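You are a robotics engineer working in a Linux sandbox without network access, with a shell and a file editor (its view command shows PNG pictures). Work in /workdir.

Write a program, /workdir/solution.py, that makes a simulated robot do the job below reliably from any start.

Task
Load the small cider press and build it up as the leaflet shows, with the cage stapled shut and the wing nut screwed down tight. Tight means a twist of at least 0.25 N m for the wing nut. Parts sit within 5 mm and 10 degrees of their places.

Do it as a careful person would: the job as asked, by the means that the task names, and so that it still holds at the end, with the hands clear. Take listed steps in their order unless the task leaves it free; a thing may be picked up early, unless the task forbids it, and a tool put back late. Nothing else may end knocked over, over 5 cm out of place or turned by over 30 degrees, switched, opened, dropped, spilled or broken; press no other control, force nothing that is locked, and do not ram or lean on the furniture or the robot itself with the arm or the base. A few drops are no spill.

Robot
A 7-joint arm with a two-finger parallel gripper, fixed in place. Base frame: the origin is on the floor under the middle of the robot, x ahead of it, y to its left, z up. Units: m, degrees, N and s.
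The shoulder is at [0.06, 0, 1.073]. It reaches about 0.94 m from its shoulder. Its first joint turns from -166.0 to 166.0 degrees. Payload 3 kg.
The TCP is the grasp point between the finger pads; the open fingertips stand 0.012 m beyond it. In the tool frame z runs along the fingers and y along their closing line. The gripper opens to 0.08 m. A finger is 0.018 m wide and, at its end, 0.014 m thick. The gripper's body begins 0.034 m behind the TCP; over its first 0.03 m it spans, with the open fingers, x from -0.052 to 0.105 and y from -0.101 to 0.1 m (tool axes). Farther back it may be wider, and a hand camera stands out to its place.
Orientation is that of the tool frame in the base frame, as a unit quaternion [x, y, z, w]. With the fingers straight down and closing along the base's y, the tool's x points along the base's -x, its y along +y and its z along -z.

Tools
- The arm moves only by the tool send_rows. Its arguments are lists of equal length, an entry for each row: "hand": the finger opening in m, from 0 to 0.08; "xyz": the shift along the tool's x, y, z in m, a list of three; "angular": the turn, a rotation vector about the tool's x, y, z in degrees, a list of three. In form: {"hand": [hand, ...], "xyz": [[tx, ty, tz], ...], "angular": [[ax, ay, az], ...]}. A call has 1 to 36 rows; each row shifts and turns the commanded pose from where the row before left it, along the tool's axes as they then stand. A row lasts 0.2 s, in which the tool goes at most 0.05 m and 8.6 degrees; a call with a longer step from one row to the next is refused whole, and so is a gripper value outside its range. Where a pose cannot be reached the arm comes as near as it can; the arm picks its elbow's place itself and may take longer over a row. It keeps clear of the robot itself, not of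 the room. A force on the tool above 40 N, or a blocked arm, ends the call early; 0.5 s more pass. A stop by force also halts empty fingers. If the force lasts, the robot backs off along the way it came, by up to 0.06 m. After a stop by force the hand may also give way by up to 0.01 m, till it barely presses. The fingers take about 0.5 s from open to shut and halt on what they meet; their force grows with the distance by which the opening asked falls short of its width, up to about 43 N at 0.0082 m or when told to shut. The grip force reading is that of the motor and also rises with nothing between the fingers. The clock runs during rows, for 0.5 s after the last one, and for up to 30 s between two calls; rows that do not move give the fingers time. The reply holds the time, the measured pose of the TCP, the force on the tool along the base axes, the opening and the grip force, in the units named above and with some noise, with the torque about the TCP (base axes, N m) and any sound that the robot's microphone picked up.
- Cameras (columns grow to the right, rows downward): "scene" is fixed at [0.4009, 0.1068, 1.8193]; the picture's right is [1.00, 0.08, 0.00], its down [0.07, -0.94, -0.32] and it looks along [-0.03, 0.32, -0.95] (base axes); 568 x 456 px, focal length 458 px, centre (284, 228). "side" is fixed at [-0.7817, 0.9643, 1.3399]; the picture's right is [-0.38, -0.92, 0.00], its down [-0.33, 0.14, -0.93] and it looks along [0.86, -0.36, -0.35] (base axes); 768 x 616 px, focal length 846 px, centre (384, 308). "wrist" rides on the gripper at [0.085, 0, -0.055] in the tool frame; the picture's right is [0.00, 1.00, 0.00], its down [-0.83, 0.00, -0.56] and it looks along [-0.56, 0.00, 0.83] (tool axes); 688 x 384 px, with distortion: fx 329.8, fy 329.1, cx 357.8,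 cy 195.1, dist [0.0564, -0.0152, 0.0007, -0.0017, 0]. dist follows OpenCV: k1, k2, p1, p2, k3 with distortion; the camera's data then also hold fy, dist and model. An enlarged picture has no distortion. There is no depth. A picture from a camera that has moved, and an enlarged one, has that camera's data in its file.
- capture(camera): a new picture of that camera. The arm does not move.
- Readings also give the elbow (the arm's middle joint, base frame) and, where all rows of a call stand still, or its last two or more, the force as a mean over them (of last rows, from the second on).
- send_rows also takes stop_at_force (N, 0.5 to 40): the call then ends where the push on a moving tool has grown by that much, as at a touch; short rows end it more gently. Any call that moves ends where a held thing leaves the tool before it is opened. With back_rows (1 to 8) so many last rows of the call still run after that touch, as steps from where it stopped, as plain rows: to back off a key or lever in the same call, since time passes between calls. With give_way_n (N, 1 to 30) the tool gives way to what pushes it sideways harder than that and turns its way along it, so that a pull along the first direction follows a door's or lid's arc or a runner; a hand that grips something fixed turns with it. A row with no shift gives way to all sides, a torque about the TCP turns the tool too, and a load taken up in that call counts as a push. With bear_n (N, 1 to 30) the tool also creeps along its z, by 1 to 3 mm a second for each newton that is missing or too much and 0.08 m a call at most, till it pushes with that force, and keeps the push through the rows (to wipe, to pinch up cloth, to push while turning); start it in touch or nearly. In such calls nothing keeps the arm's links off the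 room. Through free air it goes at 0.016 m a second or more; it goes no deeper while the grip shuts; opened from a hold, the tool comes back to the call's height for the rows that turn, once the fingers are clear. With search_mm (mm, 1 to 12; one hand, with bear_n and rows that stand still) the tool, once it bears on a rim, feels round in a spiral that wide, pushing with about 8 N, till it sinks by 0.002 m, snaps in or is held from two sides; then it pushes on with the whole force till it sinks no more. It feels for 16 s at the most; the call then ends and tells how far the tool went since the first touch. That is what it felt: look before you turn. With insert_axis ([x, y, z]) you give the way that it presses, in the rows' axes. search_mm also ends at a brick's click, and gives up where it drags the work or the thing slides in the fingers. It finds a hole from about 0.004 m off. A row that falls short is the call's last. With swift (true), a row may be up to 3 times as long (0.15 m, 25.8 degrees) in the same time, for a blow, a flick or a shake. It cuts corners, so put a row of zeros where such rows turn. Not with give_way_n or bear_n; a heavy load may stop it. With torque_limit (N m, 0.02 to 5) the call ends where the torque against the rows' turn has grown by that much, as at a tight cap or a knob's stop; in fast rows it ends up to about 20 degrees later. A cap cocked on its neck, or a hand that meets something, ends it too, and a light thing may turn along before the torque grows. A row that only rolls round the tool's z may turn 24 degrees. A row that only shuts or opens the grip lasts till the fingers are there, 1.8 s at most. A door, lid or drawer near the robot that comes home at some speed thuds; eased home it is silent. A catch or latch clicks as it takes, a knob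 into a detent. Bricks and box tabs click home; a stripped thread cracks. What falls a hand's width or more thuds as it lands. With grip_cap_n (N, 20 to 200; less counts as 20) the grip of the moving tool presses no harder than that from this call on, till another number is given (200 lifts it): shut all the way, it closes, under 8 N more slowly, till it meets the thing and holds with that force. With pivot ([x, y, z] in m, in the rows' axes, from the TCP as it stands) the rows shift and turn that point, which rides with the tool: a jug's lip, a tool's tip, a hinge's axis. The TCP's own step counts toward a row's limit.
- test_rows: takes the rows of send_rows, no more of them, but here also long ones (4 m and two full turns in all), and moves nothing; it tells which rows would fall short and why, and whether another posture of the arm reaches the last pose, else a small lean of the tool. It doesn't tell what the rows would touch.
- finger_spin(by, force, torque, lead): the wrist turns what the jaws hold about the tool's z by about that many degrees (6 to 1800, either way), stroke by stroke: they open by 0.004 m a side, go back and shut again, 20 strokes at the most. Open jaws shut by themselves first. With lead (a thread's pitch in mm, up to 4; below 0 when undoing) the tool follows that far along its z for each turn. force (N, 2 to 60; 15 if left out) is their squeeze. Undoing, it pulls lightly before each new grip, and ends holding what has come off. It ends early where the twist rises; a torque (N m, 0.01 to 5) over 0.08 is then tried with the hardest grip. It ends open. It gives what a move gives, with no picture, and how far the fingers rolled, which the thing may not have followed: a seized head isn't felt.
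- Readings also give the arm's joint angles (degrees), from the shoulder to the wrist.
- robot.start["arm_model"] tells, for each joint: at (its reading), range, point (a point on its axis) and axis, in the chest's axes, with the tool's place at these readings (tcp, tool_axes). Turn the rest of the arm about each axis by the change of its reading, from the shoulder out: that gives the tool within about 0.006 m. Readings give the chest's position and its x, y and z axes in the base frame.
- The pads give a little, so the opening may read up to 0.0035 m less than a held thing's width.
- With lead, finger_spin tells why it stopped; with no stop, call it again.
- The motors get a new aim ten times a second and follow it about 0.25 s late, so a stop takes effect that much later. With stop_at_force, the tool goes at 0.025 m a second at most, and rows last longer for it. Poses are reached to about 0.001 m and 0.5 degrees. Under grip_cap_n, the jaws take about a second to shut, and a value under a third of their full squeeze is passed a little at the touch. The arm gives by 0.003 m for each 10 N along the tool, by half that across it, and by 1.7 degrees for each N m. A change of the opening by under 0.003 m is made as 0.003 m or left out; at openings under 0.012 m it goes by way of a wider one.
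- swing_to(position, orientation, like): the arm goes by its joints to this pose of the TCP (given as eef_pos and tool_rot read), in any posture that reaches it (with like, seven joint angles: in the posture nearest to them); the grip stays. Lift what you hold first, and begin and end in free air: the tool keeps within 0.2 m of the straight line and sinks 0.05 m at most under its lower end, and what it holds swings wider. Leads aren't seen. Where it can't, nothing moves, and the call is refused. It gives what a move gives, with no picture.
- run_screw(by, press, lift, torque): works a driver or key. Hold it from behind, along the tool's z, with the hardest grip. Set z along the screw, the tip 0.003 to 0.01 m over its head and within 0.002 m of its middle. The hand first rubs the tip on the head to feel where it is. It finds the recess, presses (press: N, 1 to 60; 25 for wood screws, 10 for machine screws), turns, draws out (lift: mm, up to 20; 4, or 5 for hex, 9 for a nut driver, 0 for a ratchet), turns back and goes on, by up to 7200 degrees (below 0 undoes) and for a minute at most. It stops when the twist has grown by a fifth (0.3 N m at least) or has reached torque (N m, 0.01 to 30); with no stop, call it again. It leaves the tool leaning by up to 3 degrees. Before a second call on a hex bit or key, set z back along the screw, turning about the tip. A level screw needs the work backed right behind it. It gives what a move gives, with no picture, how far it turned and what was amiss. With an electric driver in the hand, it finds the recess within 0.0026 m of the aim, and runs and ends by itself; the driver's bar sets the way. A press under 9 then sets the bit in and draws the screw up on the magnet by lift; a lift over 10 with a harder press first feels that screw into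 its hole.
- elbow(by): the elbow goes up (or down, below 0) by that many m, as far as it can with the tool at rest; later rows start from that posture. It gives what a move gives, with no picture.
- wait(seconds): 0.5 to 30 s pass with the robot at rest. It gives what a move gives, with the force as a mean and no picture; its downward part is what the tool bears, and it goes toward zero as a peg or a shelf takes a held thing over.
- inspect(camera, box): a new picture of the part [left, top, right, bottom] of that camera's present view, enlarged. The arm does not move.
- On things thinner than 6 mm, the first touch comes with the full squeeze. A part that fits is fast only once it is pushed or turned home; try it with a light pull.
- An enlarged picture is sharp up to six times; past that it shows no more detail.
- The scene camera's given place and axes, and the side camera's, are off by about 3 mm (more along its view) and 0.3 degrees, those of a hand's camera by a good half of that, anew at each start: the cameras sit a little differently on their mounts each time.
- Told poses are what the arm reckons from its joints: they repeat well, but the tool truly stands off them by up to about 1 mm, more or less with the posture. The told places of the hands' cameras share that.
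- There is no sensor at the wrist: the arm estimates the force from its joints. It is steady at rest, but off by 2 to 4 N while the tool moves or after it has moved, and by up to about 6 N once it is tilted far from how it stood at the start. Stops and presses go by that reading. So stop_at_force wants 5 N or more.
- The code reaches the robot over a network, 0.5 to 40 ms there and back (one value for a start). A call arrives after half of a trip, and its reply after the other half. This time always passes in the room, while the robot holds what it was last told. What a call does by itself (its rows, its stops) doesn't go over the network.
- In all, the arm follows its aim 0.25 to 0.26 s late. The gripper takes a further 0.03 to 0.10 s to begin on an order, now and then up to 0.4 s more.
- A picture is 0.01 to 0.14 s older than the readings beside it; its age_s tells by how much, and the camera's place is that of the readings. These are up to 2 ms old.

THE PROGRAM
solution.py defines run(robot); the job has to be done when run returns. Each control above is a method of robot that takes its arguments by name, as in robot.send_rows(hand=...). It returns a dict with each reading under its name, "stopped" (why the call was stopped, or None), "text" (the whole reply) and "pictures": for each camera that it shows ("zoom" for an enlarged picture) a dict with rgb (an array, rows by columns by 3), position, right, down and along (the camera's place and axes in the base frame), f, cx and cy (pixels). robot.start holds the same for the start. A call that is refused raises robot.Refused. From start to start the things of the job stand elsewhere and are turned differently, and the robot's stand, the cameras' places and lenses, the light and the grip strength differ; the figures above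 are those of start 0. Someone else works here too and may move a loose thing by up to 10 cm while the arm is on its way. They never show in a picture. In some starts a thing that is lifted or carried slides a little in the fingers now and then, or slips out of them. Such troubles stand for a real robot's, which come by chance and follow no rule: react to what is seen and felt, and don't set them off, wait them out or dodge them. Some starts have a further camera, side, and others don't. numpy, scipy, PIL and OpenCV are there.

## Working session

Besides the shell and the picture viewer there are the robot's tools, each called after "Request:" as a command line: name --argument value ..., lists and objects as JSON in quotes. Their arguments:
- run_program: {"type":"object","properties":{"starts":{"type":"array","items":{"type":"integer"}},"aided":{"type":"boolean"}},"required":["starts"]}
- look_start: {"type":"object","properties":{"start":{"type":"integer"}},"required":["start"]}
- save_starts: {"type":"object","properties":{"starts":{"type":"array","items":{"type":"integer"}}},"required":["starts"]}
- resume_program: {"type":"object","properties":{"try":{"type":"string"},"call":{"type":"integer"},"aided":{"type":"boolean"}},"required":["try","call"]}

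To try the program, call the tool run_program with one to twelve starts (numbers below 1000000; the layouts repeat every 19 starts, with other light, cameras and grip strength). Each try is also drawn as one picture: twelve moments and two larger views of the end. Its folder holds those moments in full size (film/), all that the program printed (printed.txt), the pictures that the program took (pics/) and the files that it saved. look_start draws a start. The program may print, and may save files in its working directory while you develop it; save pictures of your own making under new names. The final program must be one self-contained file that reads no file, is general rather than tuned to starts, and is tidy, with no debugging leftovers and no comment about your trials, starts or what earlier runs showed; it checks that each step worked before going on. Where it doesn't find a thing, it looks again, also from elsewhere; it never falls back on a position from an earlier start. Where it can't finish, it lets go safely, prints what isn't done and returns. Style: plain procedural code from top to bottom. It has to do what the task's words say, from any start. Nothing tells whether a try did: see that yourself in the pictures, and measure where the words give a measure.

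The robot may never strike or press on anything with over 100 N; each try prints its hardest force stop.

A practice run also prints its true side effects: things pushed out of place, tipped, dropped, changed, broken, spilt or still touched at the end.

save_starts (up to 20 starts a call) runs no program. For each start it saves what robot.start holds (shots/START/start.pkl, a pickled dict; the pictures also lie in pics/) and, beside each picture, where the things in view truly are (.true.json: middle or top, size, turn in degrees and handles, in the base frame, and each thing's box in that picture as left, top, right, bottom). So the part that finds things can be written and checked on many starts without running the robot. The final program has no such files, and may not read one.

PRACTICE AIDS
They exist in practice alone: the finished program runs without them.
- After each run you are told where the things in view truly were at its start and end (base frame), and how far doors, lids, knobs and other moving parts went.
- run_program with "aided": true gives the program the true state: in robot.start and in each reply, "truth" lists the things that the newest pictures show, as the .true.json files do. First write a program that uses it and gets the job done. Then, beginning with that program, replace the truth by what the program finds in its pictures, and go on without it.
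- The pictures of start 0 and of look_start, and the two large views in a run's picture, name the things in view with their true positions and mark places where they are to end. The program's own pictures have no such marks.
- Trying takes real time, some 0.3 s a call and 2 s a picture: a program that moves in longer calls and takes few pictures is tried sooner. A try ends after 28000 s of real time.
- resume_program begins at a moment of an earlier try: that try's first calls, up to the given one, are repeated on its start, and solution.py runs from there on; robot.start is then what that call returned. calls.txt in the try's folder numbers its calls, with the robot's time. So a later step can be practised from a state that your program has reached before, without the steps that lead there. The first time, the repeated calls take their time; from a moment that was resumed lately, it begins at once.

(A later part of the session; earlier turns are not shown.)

```bash
cd /workdir && ls src dev runs && wc -l src/*.py
```

```text
press (frame: rib along x, spout at -y; start0 = (353.2,566.1) yaw -45.1): R86 Ri82.3 rim top 52, floor ~40, bottom 36; spindle r6 top ~201 (tip r4, chamfer 4); rib w6.4 r8..52.5, thin rib w2.3 to 72; lugs at 45deg r67.5-76.6 +-6 (sloped tops); spout +-9 to y=-106
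stack (above table): bundle top 102, cage top 132, eyes 112-125, staple head 125-149, board plate 114, notch floor 134, block top 154, plate top 175, nut 175-205
bundle design R54 c8. staple: head 10x28x24, legs r2.4 at y+-10, 21 long pointed; grip width reads 0.028
leaflet: bottom edge 418 long, top 135 back, 270 high; yaw differs from press by some degrees
hand tool mm: body x+-18 z-34..-102 (hull maybe +-31 at -93); box x-52..-30 y+-16 z-81..-45; camera cube centre(92,0,-66) lowest(95,-49); link7 r44 z<-110, knob towards (+x,-y)
plan: cage approaches sideways low (bottom 14 above floor), overshoot 2mm inward to push bundle in. Board play +-1.5, block +-2. carry low, straight over the table.
src/a_head,b_shapes written; dev/load.py execs src/* and gives truth(s), start(s), from_truth
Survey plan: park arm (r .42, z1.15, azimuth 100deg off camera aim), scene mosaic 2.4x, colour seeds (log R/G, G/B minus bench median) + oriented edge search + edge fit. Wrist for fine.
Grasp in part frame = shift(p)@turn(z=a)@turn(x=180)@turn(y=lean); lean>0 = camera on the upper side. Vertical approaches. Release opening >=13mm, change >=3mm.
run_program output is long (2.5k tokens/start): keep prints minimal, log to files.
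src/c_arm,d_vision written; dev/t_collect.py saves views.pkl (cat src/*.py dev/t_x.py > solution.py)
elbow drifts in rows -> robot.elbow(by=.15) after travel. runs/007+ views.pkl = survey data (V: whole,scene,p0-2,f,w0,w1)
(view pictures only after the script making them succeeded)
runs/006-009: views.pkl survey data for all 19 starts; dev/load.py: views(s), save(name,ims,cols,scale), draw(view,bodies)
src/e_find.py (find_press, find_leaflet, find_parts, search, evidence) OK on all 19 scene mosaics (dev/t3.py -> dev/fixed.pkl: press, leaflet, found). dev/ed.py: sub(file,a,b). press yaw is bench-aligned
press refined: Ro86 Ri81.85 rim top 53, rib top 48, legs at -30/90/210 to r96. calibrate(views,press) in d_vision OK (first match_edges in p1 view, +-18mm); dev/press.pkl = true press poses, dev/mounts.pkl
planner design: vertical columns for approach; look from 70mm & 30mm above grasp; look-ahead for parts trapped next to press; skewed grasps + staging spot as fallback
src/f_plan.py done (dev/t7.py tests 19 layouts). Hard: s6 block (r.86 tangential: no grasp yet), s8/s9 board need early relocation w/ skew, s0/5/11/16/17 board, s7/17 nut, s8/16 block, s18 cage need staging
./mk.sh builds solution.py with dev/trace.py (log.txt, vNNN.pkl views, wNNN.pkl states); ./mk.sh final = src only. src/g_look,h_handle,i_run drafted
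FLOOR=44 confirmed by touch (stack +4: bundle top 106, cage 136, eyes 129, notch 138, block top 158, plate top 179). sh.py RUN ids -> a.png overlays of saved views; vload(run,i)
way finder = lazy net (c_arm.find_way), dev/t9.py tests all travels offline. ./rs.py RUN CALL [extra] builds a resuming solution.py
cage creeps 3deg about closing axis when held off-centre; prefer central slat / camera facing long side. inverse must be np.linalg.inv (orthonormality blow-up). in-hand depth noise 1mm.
dev:
calib.pkl
colour.py
ed.py
fixed.pkl
load.py
m2.py
mounts.pkl
press.pkl
resume.py
shapefit.py
t1.py
t10.py
t11.py
t12.py
t13.py
t14.py
t2.py
t3.py
t4.py
t5.py
t6.py
t7.py
t8.py
t9.py
t_collect.py
trace.py

runs:
002_start0
003_start0
004_start0
005_start0
006_start0
006_start1
006_start2
007_start0
007_start1
008_start12
008_start13
008_start17
008_start3
008_start4
008_start8
008_start9
009_start10
009_start11
009_start14
009_start15
009_start16
009_start18
009_start5
009_start6
009_start7
010_start1
011_start1
012_start1
012_start3
013_start1
013_start13
014_start13
015_start1
015_start13

src:
a_head.py
b_shapes.py
c_arm.py
d_vision.py
e_find.py
f_plan.py
g_look.py
h_handle.py
i_run.py
   19 src/a_head.py
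  233 src/b_shapes.py
  317 src/c_arm.py
  207 src/d_vision.py
  169 src/e_find.py
  264 src/f_plan.py
  141 src/g_look.py
  174 src/h_handle.py
   71 src/i_run.py
 1595 total
```

```bash
cd /workdir && cat src/a_head.py src/b_shapes.py src/c_arm.py
```

```text
"""Load a small cider press and build it up as its leaflet shows.

Every thing is modelled as a few convex solids. Their edges are fitted to the
pictures to find the parts, on the bench, in the hand and in the press, and the
same solids give the clearances from which grasps and ways are chosen.
Shapes are written in mm; everything else is in m, N and degrees.
"""
from itertools import product

import cv2
import numpy as np
from numpy.linalg import inv as inverse
from scipy.sparse.csgraph import dijkstra
from scipy.spatial import ConvexHull
from scipy.spatial.transform import Rotation

MM = 0.001
BENCH = 0.74


# ---------------------------------------------------------------- poses

def shift(x=0.0, y=0.0, z=0.0):
    pose = np.eye(4)
    pose[:3, 3] = x, y, z
    return pose


def turn(x=0.0, y=0.0, z=0.0):
    """The pose of a rotation vector in degrees."""
    pose = np.eye(4)
    pose[:3, :3] = cv2.Rodrigues(np.radians([x, y, z]))[0]
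    return pose


def raised(pose, height):
    return shift(z=height) @ pose


def apply(pose, points):
    return np.asarray(points) @ pose[:3, :3].T + pose[:3, 3]


def rotation_of(pose):
    return Rotation.from_matrix(pose[:3, :3]).as_rotvec(degrees=True)


def yaw_of(pose):
    return np.degrees(np.arctan2(pose[1, 0], pose[0, 0]))


def tilt_of(pose):
    return np.degrees(np.arccos(np.clip(pose[2, 2], -1, 1)))


def wrap(angle):
    return (angle + 180) % 360 - 180


def apart(a, b):
    """Distance and angle between two poses."""
    return np.linalg.norm(a[:3, 3] - b[:3, 3]), np.linalg.norm(rotation_of(inverse(a) @ b))


def between(a, b, share):
    out = a @ turn(*(share * rotation_of(inverse(a) @ b)))
    out[:3, 3] = a[:3, 3] + share * (b[:3, 3] - a[:3, 3])
    return out


def unit(vectors):
    return vectors / (np.linalg.norm(vectors, axis=-1, keepdims=True) + 1e-12)


# ---------------------------------------------------------------- shapes

def circle(radius, x=0, y=0, corners=32):
    angles = np.arange(corners) * 2 * np.pi / corners
    return np.c_[x + radius * np.cos(angles), y + radius * np.sin(angles)]


def rectangle(x0, x1, y0, y1):
    return np.array([[x0, y0], [x1, y0], [x1, y1], [x0, y1]], float)


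def half_moon(radius, flat):
    first = np.arcsin(flat / radius)
    angles = np.linspace(first, np.pi - first, 17)
    return radius * np.c_[np.cos(angles), np.sin(angles)]


def spun(outline, angle):
    return outline @ turn(z=angle)[:2, :2].T


def level(outline, z):
    return np.c_[outline, np.full(len(outline), z)]


def prism(outline, z0, z1):
    return np.vstack([level(outline, z0), level(outline, z1)])


def box(x0, x1, y0, y1, z0, z1):
    return prism(rectangle(x0, x1, y0, y1), z0, z1)


def loop(outline, z):
    """A closed line drawn on a level face."""
    return level(np.vstack([outline, outline[:1]]), z)


def make_shape(solids, lines=(), hoops=(), plain=(), step=1.5, crease=35):
    """Face planes and edge samples of the convex hulls of some point sets.

    An edge between faces that meet at less than the crease angle shows only
    as an outline. Lines are edges drawn on faces that look up, and hoops are
    edges drawn on faces that look away from the z axis. Plain solids show no edges.
    """
    edges, planes = [], []
    solids, shown = [*solids, *plain], len(solids)
    for number, points in enumerate(solids):
        hull = ConvexHull(points * MM)
        normals = hull.equations[:, :3]
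        planes.append(np.unique(hull.equations.round(6), axis=0))
        for i, (corners, neighbours) in enumerate(zip(hull.simplices, hull.neighbors)):
            for k, j in enumerate(neighbours):
                bend = normals[i] @ normals[j]
                if i < j and bend < 0.99995 and number < shown:
                    a, b = hull.points[np.delete(corners, k)]
                    edges.append((a, b, normals[i], normals[j], bend < np.cos(np.radians(crease))))
    up = np.array([0.0, 0.0, 1.0])
    for line in lines:
        edges += [(a * MM, b * MM, up, -up, True) for a, b in zip(line[:-1], line[1:])]
    for line in hoops:
        edges += [(a * MM, b * MM, *[unit((a + b) * [1, 1, 0])] * 2, True) for a, b in zip(line[:-1], line[1:])]
    a, b, left, right, sharp = map(np.array, zip(*edges))
    counts = np.maximum(1, np.round(np.linalg.norm(b - a, axis=1) / (step * MM))).astype(int)
    edge = np.repeat(np.arange(len(edges)), counts)
    share = np.concatenate([(np.arange(n) + 0.5) / n for n in counts])
    points = a[edge] + share[:, None] * (b - a)[edge]
    corners = np.vstack(solids) * MM
    cells = np.unique((points / (3 * MM)).round(), axis=0, return_index=True)[1]
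    low, high = corners.min(0), corners.max(0)
    return dict(points=points, along=unit(b - a)[edge], left=left[edge], right=right[edge], sharp=sharp[edge],
                solids=[s * MM for s in solids], corners=corners, probes=np.vstack([corners, points[cells]]),
                planes=np.vstack(planes), first=np.cumsum([0] + [len(p) for p in planes[:-1]]),
                low=low, high=high, middle=(low + high) / 2, radius=np.linalg.norm(high - low) / 2)


def rounded(x0, x1, y0, y1, z0, z1, r):
    """A box with its edges rounded off."""
    sets = [(r, r, 0), (r, 0, r), (0, r, r), (r, 0.3 * r, 0.3 * r), (0.3 * r, r, 0.3 * r), (0.3 * r, 0.3 * r, r)]
    return np.vstack([box(x0 + a, x1 - a, y0 + b, y1 - b, z0 + c, z1 - c) for a, b, c in sets])


def bundle_layer(inset, z):
    tips = np.array([[50.5 - inset, 8.9 + inset], [47 - inset, 8 + inset]])
    return level(np.vstack([half_moon(54 - inset, 12.5 + inset / 2), tips, tips * [-1, 1]]), z)


FLOOR, SPINDLE_TOP = 44, 201
SLAT_ANGLES = 19.2 * np.arange(-4, 5)
EYE_X, EYE_Y, EYE_TOP = 76, 10, 85
LEG_LENGTH = 21

SHAPES = {
    'press': make_shape(
        [np.vstack([prism(circle(6.1, corners=24), 48, SPINDLE_TOP - 4), level(circle(4.1, corners=24), SPINDLE_TOP)])],
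        [loop(circle(radius, corners=48), 53) for radius in (86, 81.85)]
        + [loop(spun(rectangle(*r), a), 48) for r in ((8, 52.1, -6.5, 6.5), (52.1, 72.1, -2.5, 2.5)) for a in (0, 180)],
        plain=[prism(circle(85.9, corners=48), 36, 48), box(-12, 12, -106, -80, 36, 53)]
        + [prism(spun(rectangle(81, 84.3, -17, 17), a), 48, 52.9) for a in np.arange(0, 360, 22.5)]
        + [np.vstack([level(spun(rectangle(66, 96, -10, 10), a), 0), level(spun(rectangle(66, 78, -10, 10), a), 36)]) for a in (-30, 90, 210)]),
    'leaflet': make_shape([np.array([[x, y, z] for x in (-209, 209) for y, z in ((0, 0), (0, 4), (135, 270), (190, 0))], float)],
                          step=4),
    'bundle': make_shape(
        [np.vstack([bundle_layer(*layer) for layer in ((5, 0), (1.5, 1.5), (0, 5), (0, 57), (1.5, 60.5), (5, 62))])],
        [level(np.array([[x, 12], [x, 47]]), 62) for x in (-18, 18)], crease=60),
    'cage': make_shape(
        [prism(spun(np.array([[-8.9, 57], [8.9, 57], [9.7, 64.3], [-9.7, 64.3]]), a), 0, 92) for a in SLAT_ANGLES]
        + [prism(circle(7.2, x, EYE_Y, 20), 72.3, EYE_TOP) for x in (-EYE_X, EYE_X)],
        [loop(circle(3.6, x, EYE_Y, 16), EYE_TOP) for x in (-EYE_X, EYE_X)],
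        [level(half_moon(65.5, 5), z) for z in (11.5, 24.5, 72.5)]),
    'staple': make_shape(
        [rounded(-5, 5, -14, 14, 0, 24, 2.5)]
        + [np.vstack([prism(circle(2.4, 0, y, 12), 4 - LEG_LENGTH, 0), level(circle(0.7, 0, y, 12), -LEG_LENGTH)])
           for y in (-EYE_Y, EYE_Y)], step=0.8, crease=60),
    'holder': make_shape([box(-22, 22, -55, 55, 0, 26)]),
    'board': make_shape(
        [prism(half_moon(55, 7), 0, 12), box(-39, 39, 18, 32, 12, 32)]
        + [box(x0, x1, 18, 32, 32, 36.5) for x0, x1 in ((-39, -30.3), (-8, 8), (30.3, 39))]),
    'block': make_shape([box(-9, 9, -48, 48, 0, 20)]),
    'plate': make_shape([prism(circle(28), 0, 8), prism(circle(14), 8, 21)], [loop(circle(6.7), 21)], step=1),
    'nut': make_shape([prism(circle(13), 0, 20), rounded(11, 29, -4, 4, 7.5, 30, 3), rounded(-29, -11, -4, 4, 7.5, 30, 3)],
                      [loop(circle(6.3), 20)], step=1, crease=60),
}

# The gripper in the tool frame: body, the box and the camera on it, and the last link. A finger is given at no opening.
HAND = make_shape([
    np.vstack([box(-15.5, 15.5, -92, 92, -35, -34), box(-18, 18, -101, 101, -102, -42), prism(circle(32, corners=12), -110, -92)]),
    box(-52, -29, -16, 16, -81, -44),
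    np.array([[x, y, z] for x, z in ((95, -48), (109, -67), (89, -84), (74, -65)) for y in (-14, 14)], float),
    np.array([[x, y, z] for x, z in ((30, -92), (32, -101), (82, -79), (78, -69)) for y in (-6, 6)], float),
    prism(circle(45, corners=12), -220, -110), prism(spun(rectangle(0, 94, -30, 30), -45), -148, -110)], step=3)
FINGER = make_shape([
    np.vstack([box(-9, 9, 0, 14.5, -5.5, 9.7), box(-6.7, 6.7, 0, 14.5, 0, 12)]),
    np.vstack([box(-9, 9, 7, 14.5, -6, -5.5), box(-10.3, 10.3, 10, 25.5, -34, -22)])])


def fingers(tool, opening):
    return [(FINGER, tool @ turn(z=angle) @ shift(y=opening / 2)) for angle in (0, 180)]


def gripper(tool, opening):
    return [(HAND, tool)] + fingers(tool, opening)


def body(thing):
    return SHAPES[thing['kind']], thing['pose']


def middle_of(thing):
    return apply(thing['pose'], SHAPES[thing['kind']]['middle'])


def gap_to_points(shape, points, most):
    """Distance of the nearest point from a shape, in the shape's frame; never more than most."""
    near = points[((points > shape['low'] - most) & (points < shape['high'] + most)).all(1)]
    if not len(near):
        return most
    heights = near @ shape['planes'][:, :3].T + shape['planes'][:, 3]
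    return min(most, np.maximum.reduceat(heights, shape['first'], axis=1).min())


def clearance(movers, obstacles, most=0.02):
    """The least gap between two lists of (shape, pose); below 0 where they overlap."""
    for shape, pose in movers:
        centre = apply(pose, shape['middle'])
        for other, other_pose in obstacles:
            reach = max(most, 0.001)
            if np.linalg.norm(centre - apply(other_pose, other['middle'])) < shape['radius'] + other['radius'] + reach:
                relative = inverse(other_pose) @ pose
                most = min(most, gap_to_points(other, apply(relative, shape['probes']), reach),
                           gap_to_points(shape, apply(inverse(relative), other['probes']), reach))
    return most


def lowest(bodies):
    """Height of the lowest corner above the bench."""
    return min(apply(pose, shape['corners'])[:, 2].min() for shape, pose in bodies) - BENCH


# ---------------------------------------------------------------- the arm

REACH = 0.7145  # from the shoulder to the wrist joint, with the elbow still a little bent
# The forearm as balls: how far back from the wrist joint, how far along that joint's axis, and the radius.
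FOREARM = np.array([[0, 0, 66], [0, 75, 60], [70, 80, 50], [135, 65, 50], [190, 15, 64], [270, 0, 62]]) * MM


def read_arm(w, reply):
    """Take the readings of a reply into the world's state."""
    tool = shift(*reply['eef_pos'])
    tool[:3, :3] = Rotation.from_quat(reply['tool_rot']).as_matrix()
    w.update(tool=tool, joints=np.array(reply['joint angles'], float), width=reply['grip_width'],
             force=np.array(reply.get('mean force', reply['force']), float), moment=np.array(reply['moment'], float),
             stopped=reply['stopped'], said=reply['text'])


def arm_chain(start):
    """Joint axes and tool pose in the base frame, at the readings of the start."""
    model = start['arm_model']
    chest = shift(*start['chest position'])
    chest[:3, :3] = np.array(start['chest axes']).T
    tool = shift(*model['tcp'])
    tool[:3, :3] = Rotation.from_matrix(np.array(model['tool_axes']).T).as_matrix()
    return dict(at=np.array(model['at']), limits=np.array(model['range']), points=apply(chest, model['point']),
                axes=unit(np.array(model['axis']) @ chest[:3, :3].T), tool=chest @ tool)


def forward(chain, joints):
    """Tool pose, and the point and axis of each joint, at these joint angles."""
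    rotation, offset = np.eye(3), np.zeros(3)
    points, axes = np.empty((7, 3)), np.empty((7, 3))
    for i, angle in enumerate(np.radians(joints - chain['at'])):
        points[i], axes[i] = rotation @ chain['points'][i] + offset, rotation @ chain['axes'][i]
        rotation = rotation @ cv2.Rodrigues(chain['axes'][i] * angle)[0]
        offset = points[i] - rotation @ chain['points'][i]
    moved = shift(*offset)
    moved[:3, :3] = rotation
    return moved @ chain['tool'], points, axes


def solve_joints(chain, pose, joints, swivel=0.8):
    """Joint angles near the given ones that reach a pose with some room to spare, or None."""
    if wrist_distance(chain, pose) > REACH + 0.002:
        return None
    low, high = chain['limits'].T + np.array([[6], [-6]])
    low[3] = 33
    joints, ease = np.clip(joints, low, high), np.array([1, 1, swivel, 1, 1, 1, 1])
    for _ in range(40):
        now, points, axes = forward(chain, joints)
        twist = cv2.Rodrigues(pose[:3, :3] @ now[:3, :3].T)[0].ravel()
        error = np.r_[pose[:3, 3] - now[:3, 3], 0.3 * twist]
        if np.linalg.norm(error) < 0.0005:
            return joints
        jacobian = np.vstack([np.cross(axes, now[:3, 3] - points).T, 0.3 * axes.T]) * ease
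        step = jacobian.T @ np.linalg.solve(jacobian @ jacobian.T + 2e-5 * np.eye(6), error) * ease
        joints = np.clip(joints + np.degrees(step) / max(1, np.abs(step).max() / 0.35), low, high)
    return None


def wrist_distance(chain, pose):
    """The least distance from the shoulder to the wrist joint with the tool at a pose."""
    behind = inverse(pose)[:3] @ np.r_[chain['points'][0], 1] - [0, 0, -0.207]
    return np.hypot(np.hypot(behind[0], behind[1]) - 0.088, behind[2])


def bearing(chain, point):
    """Direction and level distance of a point from the shoulder."""
    x, y = (point - chain['points'][0])[:2]
    return np.degrees(np.arctan2(y, x)), np.hypot(x, y)


def elbow_aside(chain, joints):
    """How far the elbow stands from the upright plane through the shoulder and the wrist."""
    points = forward(chain, joints)[1]
    return abs((points[3] - points[0]) @ turn(z=bearing(chain, points[4])[0])[:3, 1])


def twist_and_lean(pose):
    """Split a tool's orientation into a yaw and a lean from straight down."""
    axis = np.cross([0, 0, -1], pose[:3, 2])
    lean = unit(axis) * np.degrees(np.arccos(np.clip(-pose[2, 2], -1, 1)))
    yaw = yaw_of(turn(*-lean) @ pose)
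    return yaw, turn(z=-yaw)[:3, :3] @ lean


def tool_pose(point, yaw, lean=0.0):
    """The tool at a point, its x towards yaw; a lean above 0 lifts the camera's side."""
    return shift(*point) @ turn(z=yaw) @ turn(x=180) @ turn(y=lean)


def posture(chain, pose):
    """The usual posture for a pose, elbow up, or None where it is out of reach."""
    azimuth = bearing(chain, apply(pose, [0, 0, -0.207]))[0]
    roll = wrap(225 + azimuth - twist_and_lean(pose)[0]) - 45
    for seed in [roll] + ([roll - 360 * np.sign(roll + 45)] if abs(roll + 45) > 150 else []):
        joints = solve_joints(chain, pose, np.array([azimuth, 35, 0, 90, 0, 55, seed]), swivel=0.2)
        if joints is not None and elbow_aside(chain, joints) < 0.08:
            return joints
    return None


def arm_clearance(chain, joints, obstacles, most):
    """The least gap between the forearm and wrist, taken as balls, and the obstacles or the bench."""
    _, points, axes = forward(chain, joints)
    balls = np.vstack([points[4] + FOREARM[:, :2] @ [-axes[4], axes[5]], points[6] - np.outer([0.09, 0.145], axes[6])])
    radii = np.r_[FOREARM[:, 2], 0.052, 0.054]
    for shape, pose in obstacles:
        local = apply(inverse(pose), balls)
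        for ball, radius in zip(local, radii):
            if np.linalg.norm(ball - shape['middle']) < shape['radius'] + radius + most:
                nearest = np.linalg.norm(ball - shape['probes'], axis=1).min()
                if shape['radius'] > 0.2:
                    nearest = min(nearest, gap_to_points(shape, ball[None], 0.1))
                most = min(most, nearest - radius)
    return min(most, (balls[:, 2] - radii).min() - BENCH)


def send(w, poses, opening=None, **options):
    """Send one row for each pose. Returns False if the call was stopped."""
    if opening is not None:
        w['opening'] = float(np.clip(opening, 0, 0.08))
    for first in range(0, len(poses), 36):
        rows = poses[first:first + 36]
        steps = [inverse(a) @ b for a, b in zip([w['aim']] + rows, rows)]
        read_arm(w, w['robot'].send_rows(hand=[w['opening']] * len(steps), xyz=[s[:3, 3].tolist() for s in steps],
                                         angular=[rotation_of(s).tolist() for s in steps], **options))
        distance, angle = apart(rows[-1], w['tool'])
        if w['stopped'] or distance > 0.012 or angle > 4:
            w['aim'] = w['tool']
            return False
        w['aim'] = rows[-1]
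    return True


def move(w, poses, step=0.04, opening=None, **options):
    """Go through the poses in rows of at most this length (one, or one for each pose). Returns False if stopped on the way."""
    poses = [w['aim']] + list(poses)
    distances, angles = np.transpose(list(map(apart, poses, poses[1:])))
    lengths = np.maximum(distances / step, angles / np.minimum(8, 1 + 250 * step))
    rows, done = [], 0
    for i in range(1, len(poses)):
        bends = i == len(poses) - 1 or unit(poses[i][:3, 3] - poses[i - 1][:3, 3]) @ unit(poses[i + 1][:3, 3] - poses[i][:3, 3]) < 0.95
        if bends:
            marks = np.r_[0, np.cumsum(lengths[done:i])] + 1e-9 * np.arange(i - done + 1)
            count = max(1, int(np.ceil(marks[-1] - 1e-6)))
            for place in np.interp(np.arange(1, count + 1) * marks[-1] / count, marks, np.arange(done, i + 1)):
                k = min(int(place), i - 1)
                rows.append(between(poses[k], poses[k + 1], place - k))
            done = i
    return send(w, rows, opening, **options)


def settle(w):
    """In free air, take up what is left between the pose aimed at and the one reached."""
    goal = w['aim']
    for _ in range(2):
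        distance, angle = apart(goal, w['tool'])
        if distance < 0.0006 and angle < 0.45:
            break
        w['aim'] = between(goal, w['tool'], 0.8)
        if not send(w, [goal, goal], stop_at_force=8):
            break


def set_fingers(w, opening, **options):
    send(w, [w['aim']], opening, **options)


def obstacles_of(w, without=()):
    return [body(t) for t in w['things'] if t is not w['held'] and not any(t is other for other in without)]


def carried(w, tool):
    """The gripper and what it holds, with the tool at a pose."""
    bodies = gripper(tool, max(w['width'], w['opening']))
    if w['held']:
        bodies.append((SHAPES[w['held']['kind']], tool @ w['held']['in_hand']))
    return bodies


# ---------------------------------------------------------------- finding a way

PER_DEGREE = 0.004  # a state is the tool's point, yaw and lean, the angles counted as this many m a degree


def state_of(chain, pose, joints):
    """The state of a pose. Its yaw is not wrapped, so that it tells how the last joint stands."""
    yaw, lean = twist_and_lean(pose)
    near = 180 + bearing(chain, pose[:3, 3])[0] - joints[6]
    return np.r_[pose[:3, 3], np.r_[near + wrap(yaw - near), lean[:2]] * PER_DEGREE]


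def pose_of(state):
    return shift(*state[:3]) @ turn(z=state[3] / PER_DEGREE) @ turn(*state[4:] / PER_DEGREE) @ turn(x=180)


def room_at(w, pose, obstacles):
    bodies = carried(w, pose)
    return min(clearance(bodies, obstacles), lowest(bodies), bearing(w['chain'], pose[:3, 3])[1] - 0.3)


def joints_at(w, state, obstacles, joints=None):
    """Joint angles that reach a state with the arm clear, or None."""
    chain, azimuth = w['chain'], bearing(w['chain'], state[:3])[0]
    if joints is None:
        joints = np.array([azimuth, 35, 0, 90, 0, 55, 180 + azimuth - state[3] / PER_DEGREE])
    joints = solve_joints(chain, pose_of(state), joints, swivel=0.4)
    return joints if joints is not None and arm_clearance(chain, joints, obstacles, 0.005) >= 0.004 else None


def leg_between(w, a, b, obstacles, needed):
    """The (pose, room) pairs along a straight line between two (state, joints), or else the state at which it is blocked."""
    (start, joints), (end, last_joints) = a, b
    length, done, states, rooms = np.linalg.norm(end - start), 0.0, [], [0.008]
    while done < length:
        done = min(length, done + max(0.008, 1.6 * rooms[-1]))
        states.append(start + (end - start) * done / length)
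        rooms.append(room_at(w, pose_of(states[-1]), obstacles))
        if rooms[-1] < needed(states[-1]):
            return None, states[-1]
    for state in states:
        joints = joints_at(w, state, obstacles, joints)
        if joints is None:
            return None, state
    if abs(joints[6] - last_joints[6]) > 90:
        return None, (start + end) / 2
    return list(zip(map(pose_of, states), rooms[1:])), None


def passes_near(states, point):
    """For each two states, whether the line between them passes near a point."""
    lines, offsets = states - states[:, None], (point - states)[:, None]
    shares = np.clip((lines * offsets).sum(2) / ((lines ** 2).sum(2) + 1e-12), 0, 1)
    return np.linalg.norm(offsets - shares[..., None] * lines, axis=2) < 0.025


def via_states(chain, nodes, attempt):
    """States that a way may pass: at first in rows above the straight line, then scattered about those known to be free."""
    start, end = nodes[0][0], nodes[1][0]
    low, high = sorted((start[2], end[2]))
    if attempt == 0:
        heights = np.unique(np.r_[np.arange(high, low - 0.001, -0.035), np.arange(high, high + 0.2, 0.035)])
        shares = np.linspace(0, 1, int(np.clip(np.linalg.norm(end - start) / 0.13, 2, 7)) + 1)
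        states = np.array([(start + share * (end - start)) * [1, 1, 0, 1, 1, 1] + [0, 0, z, 0, 0, 0] for share in shares for z in heights])
        pulls = np.zeros(len(states))
    else:
        chance = np.random.default_rng(attempt)
        states = np.array([nodes[i][0] for i in chance.integers(len(nodes), size=50)])
        states += chance.normal([0, 0, 0.015, 0, 0, 0], [0.025, 0.025, 0.025, 0.06, 0.01, 0.03], states.shape)
        pulls = chance.uniform(0, 0.06, len(states))
    for state, pull in zip(states, pulls):
        azimuth, radius = bearing(chain, state[:3])
        wanted = max(radius - pull, min(0.42, bearing(chain, start[:3])[1], bearing(chain, end[:3])[1]))
        state[:2] += (wanted - radius) * turn(z=azimuth)[:2, 0]
    return states


def find_way(w, goal, goal_joints):
    """A short and low way to the goal, as (pose, room) pairs, or None.

    The best way through a net of states is tried leg by leg, and those near a
    block are shunned. Above its ends a way may be as narrow as it is there.
    """
    chain, obstacles = w['chain'], obstacles_of(w)
    nodes = [(state_of(chain, pose, joints), joints) for pose, joints in ((w['aim'], w['joints']), (goal, goal_joints))]
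    columns = [[room_at(w, raised(pose, height), obstacles) for height in np.arange(0, 0.1, 0.015)] for pose in (w['aim'], goal)]
    ends = [(state, min(rooms[0], max(min(rooms), 0.003)) - 0.0015) for (state, _), rooms in zip(nodes, columns)]
    legs = {}

    def needed(state):
        return min(0.016, *(room + 0.25 * np.linalg.norm(np.delete(state - end, 2)) for end, room in ends))

    for attempt in range(7):
        for state in via_states(chain, nodes, attempt):
            joints = joints_at(w, state, obstacles) if room_at(w, pose_of(state), obstacles) >= needed(state) else None
            if joints is not None:
                nodes.append((state, joints))
        states = np.array([state for state, _ in nodes])
        lengths, heights = np.linalg.norm(states - states[:, None], axis=2), (states[:, 2] + states[:, 2:3]) / 2 - BENCH
        plain = 0.02 + lengths * (1 + 4 * heights * bool(w['held']) + (1 + attempt) * lengths)
        costs = plain + 0.1 * sum(passes_near(states, block) for _, block in legs.values() if block is not None)
        for _ in range(80):
            for pair, (_, block) in legs.items():
                costs[pair] = plain[pair] if block is None else np.inf
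            before, route = dijkstra(costs, indices=0, return_predecessors=True)[1], [1]
            if before[1] < 0:
                break
            while route[0]:
                route.insert(0, before[route[0]])
            for pair in zip(route, route[1:]):
                if pair not in legs:
                    legs[pair] = leg_between(w, nodes[pair[0]], nodes[pair[1]], obstacles, needed)
                if legs[pair][1] is not None:
                    costs += 0.1 * passes_near(states, legs[pair][1])
                    break
            else:
                return [step for pair in zip(route, route[1:]) for step in legs[pair][0]]
    return None


def travel(w, goal):
    """Go to a pose round everything, slowly where there is little room. Returns False if it doesn't get there."""
    goal_joints = posture(w['chain'], goal)
    for _ in range(3):
        way = None if goal_joints is None else find_way(w, goal, goal_joints)
        if way is None:
            return False
        steps = np.clip([2.2 * room for _, room in way], 0.008, 0.028 if w['held'] else 0.045)
        arrived = not way or move(w, [pose for pose, _ in way], steps)
        if w['stopped']:
            return False
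        if elbow_aside(w['chain'], w['joints']) > 0.08:
            read_arm(w, w['robot'].elbow(by=0.15))
        if arrived:
            return True
    return False
```

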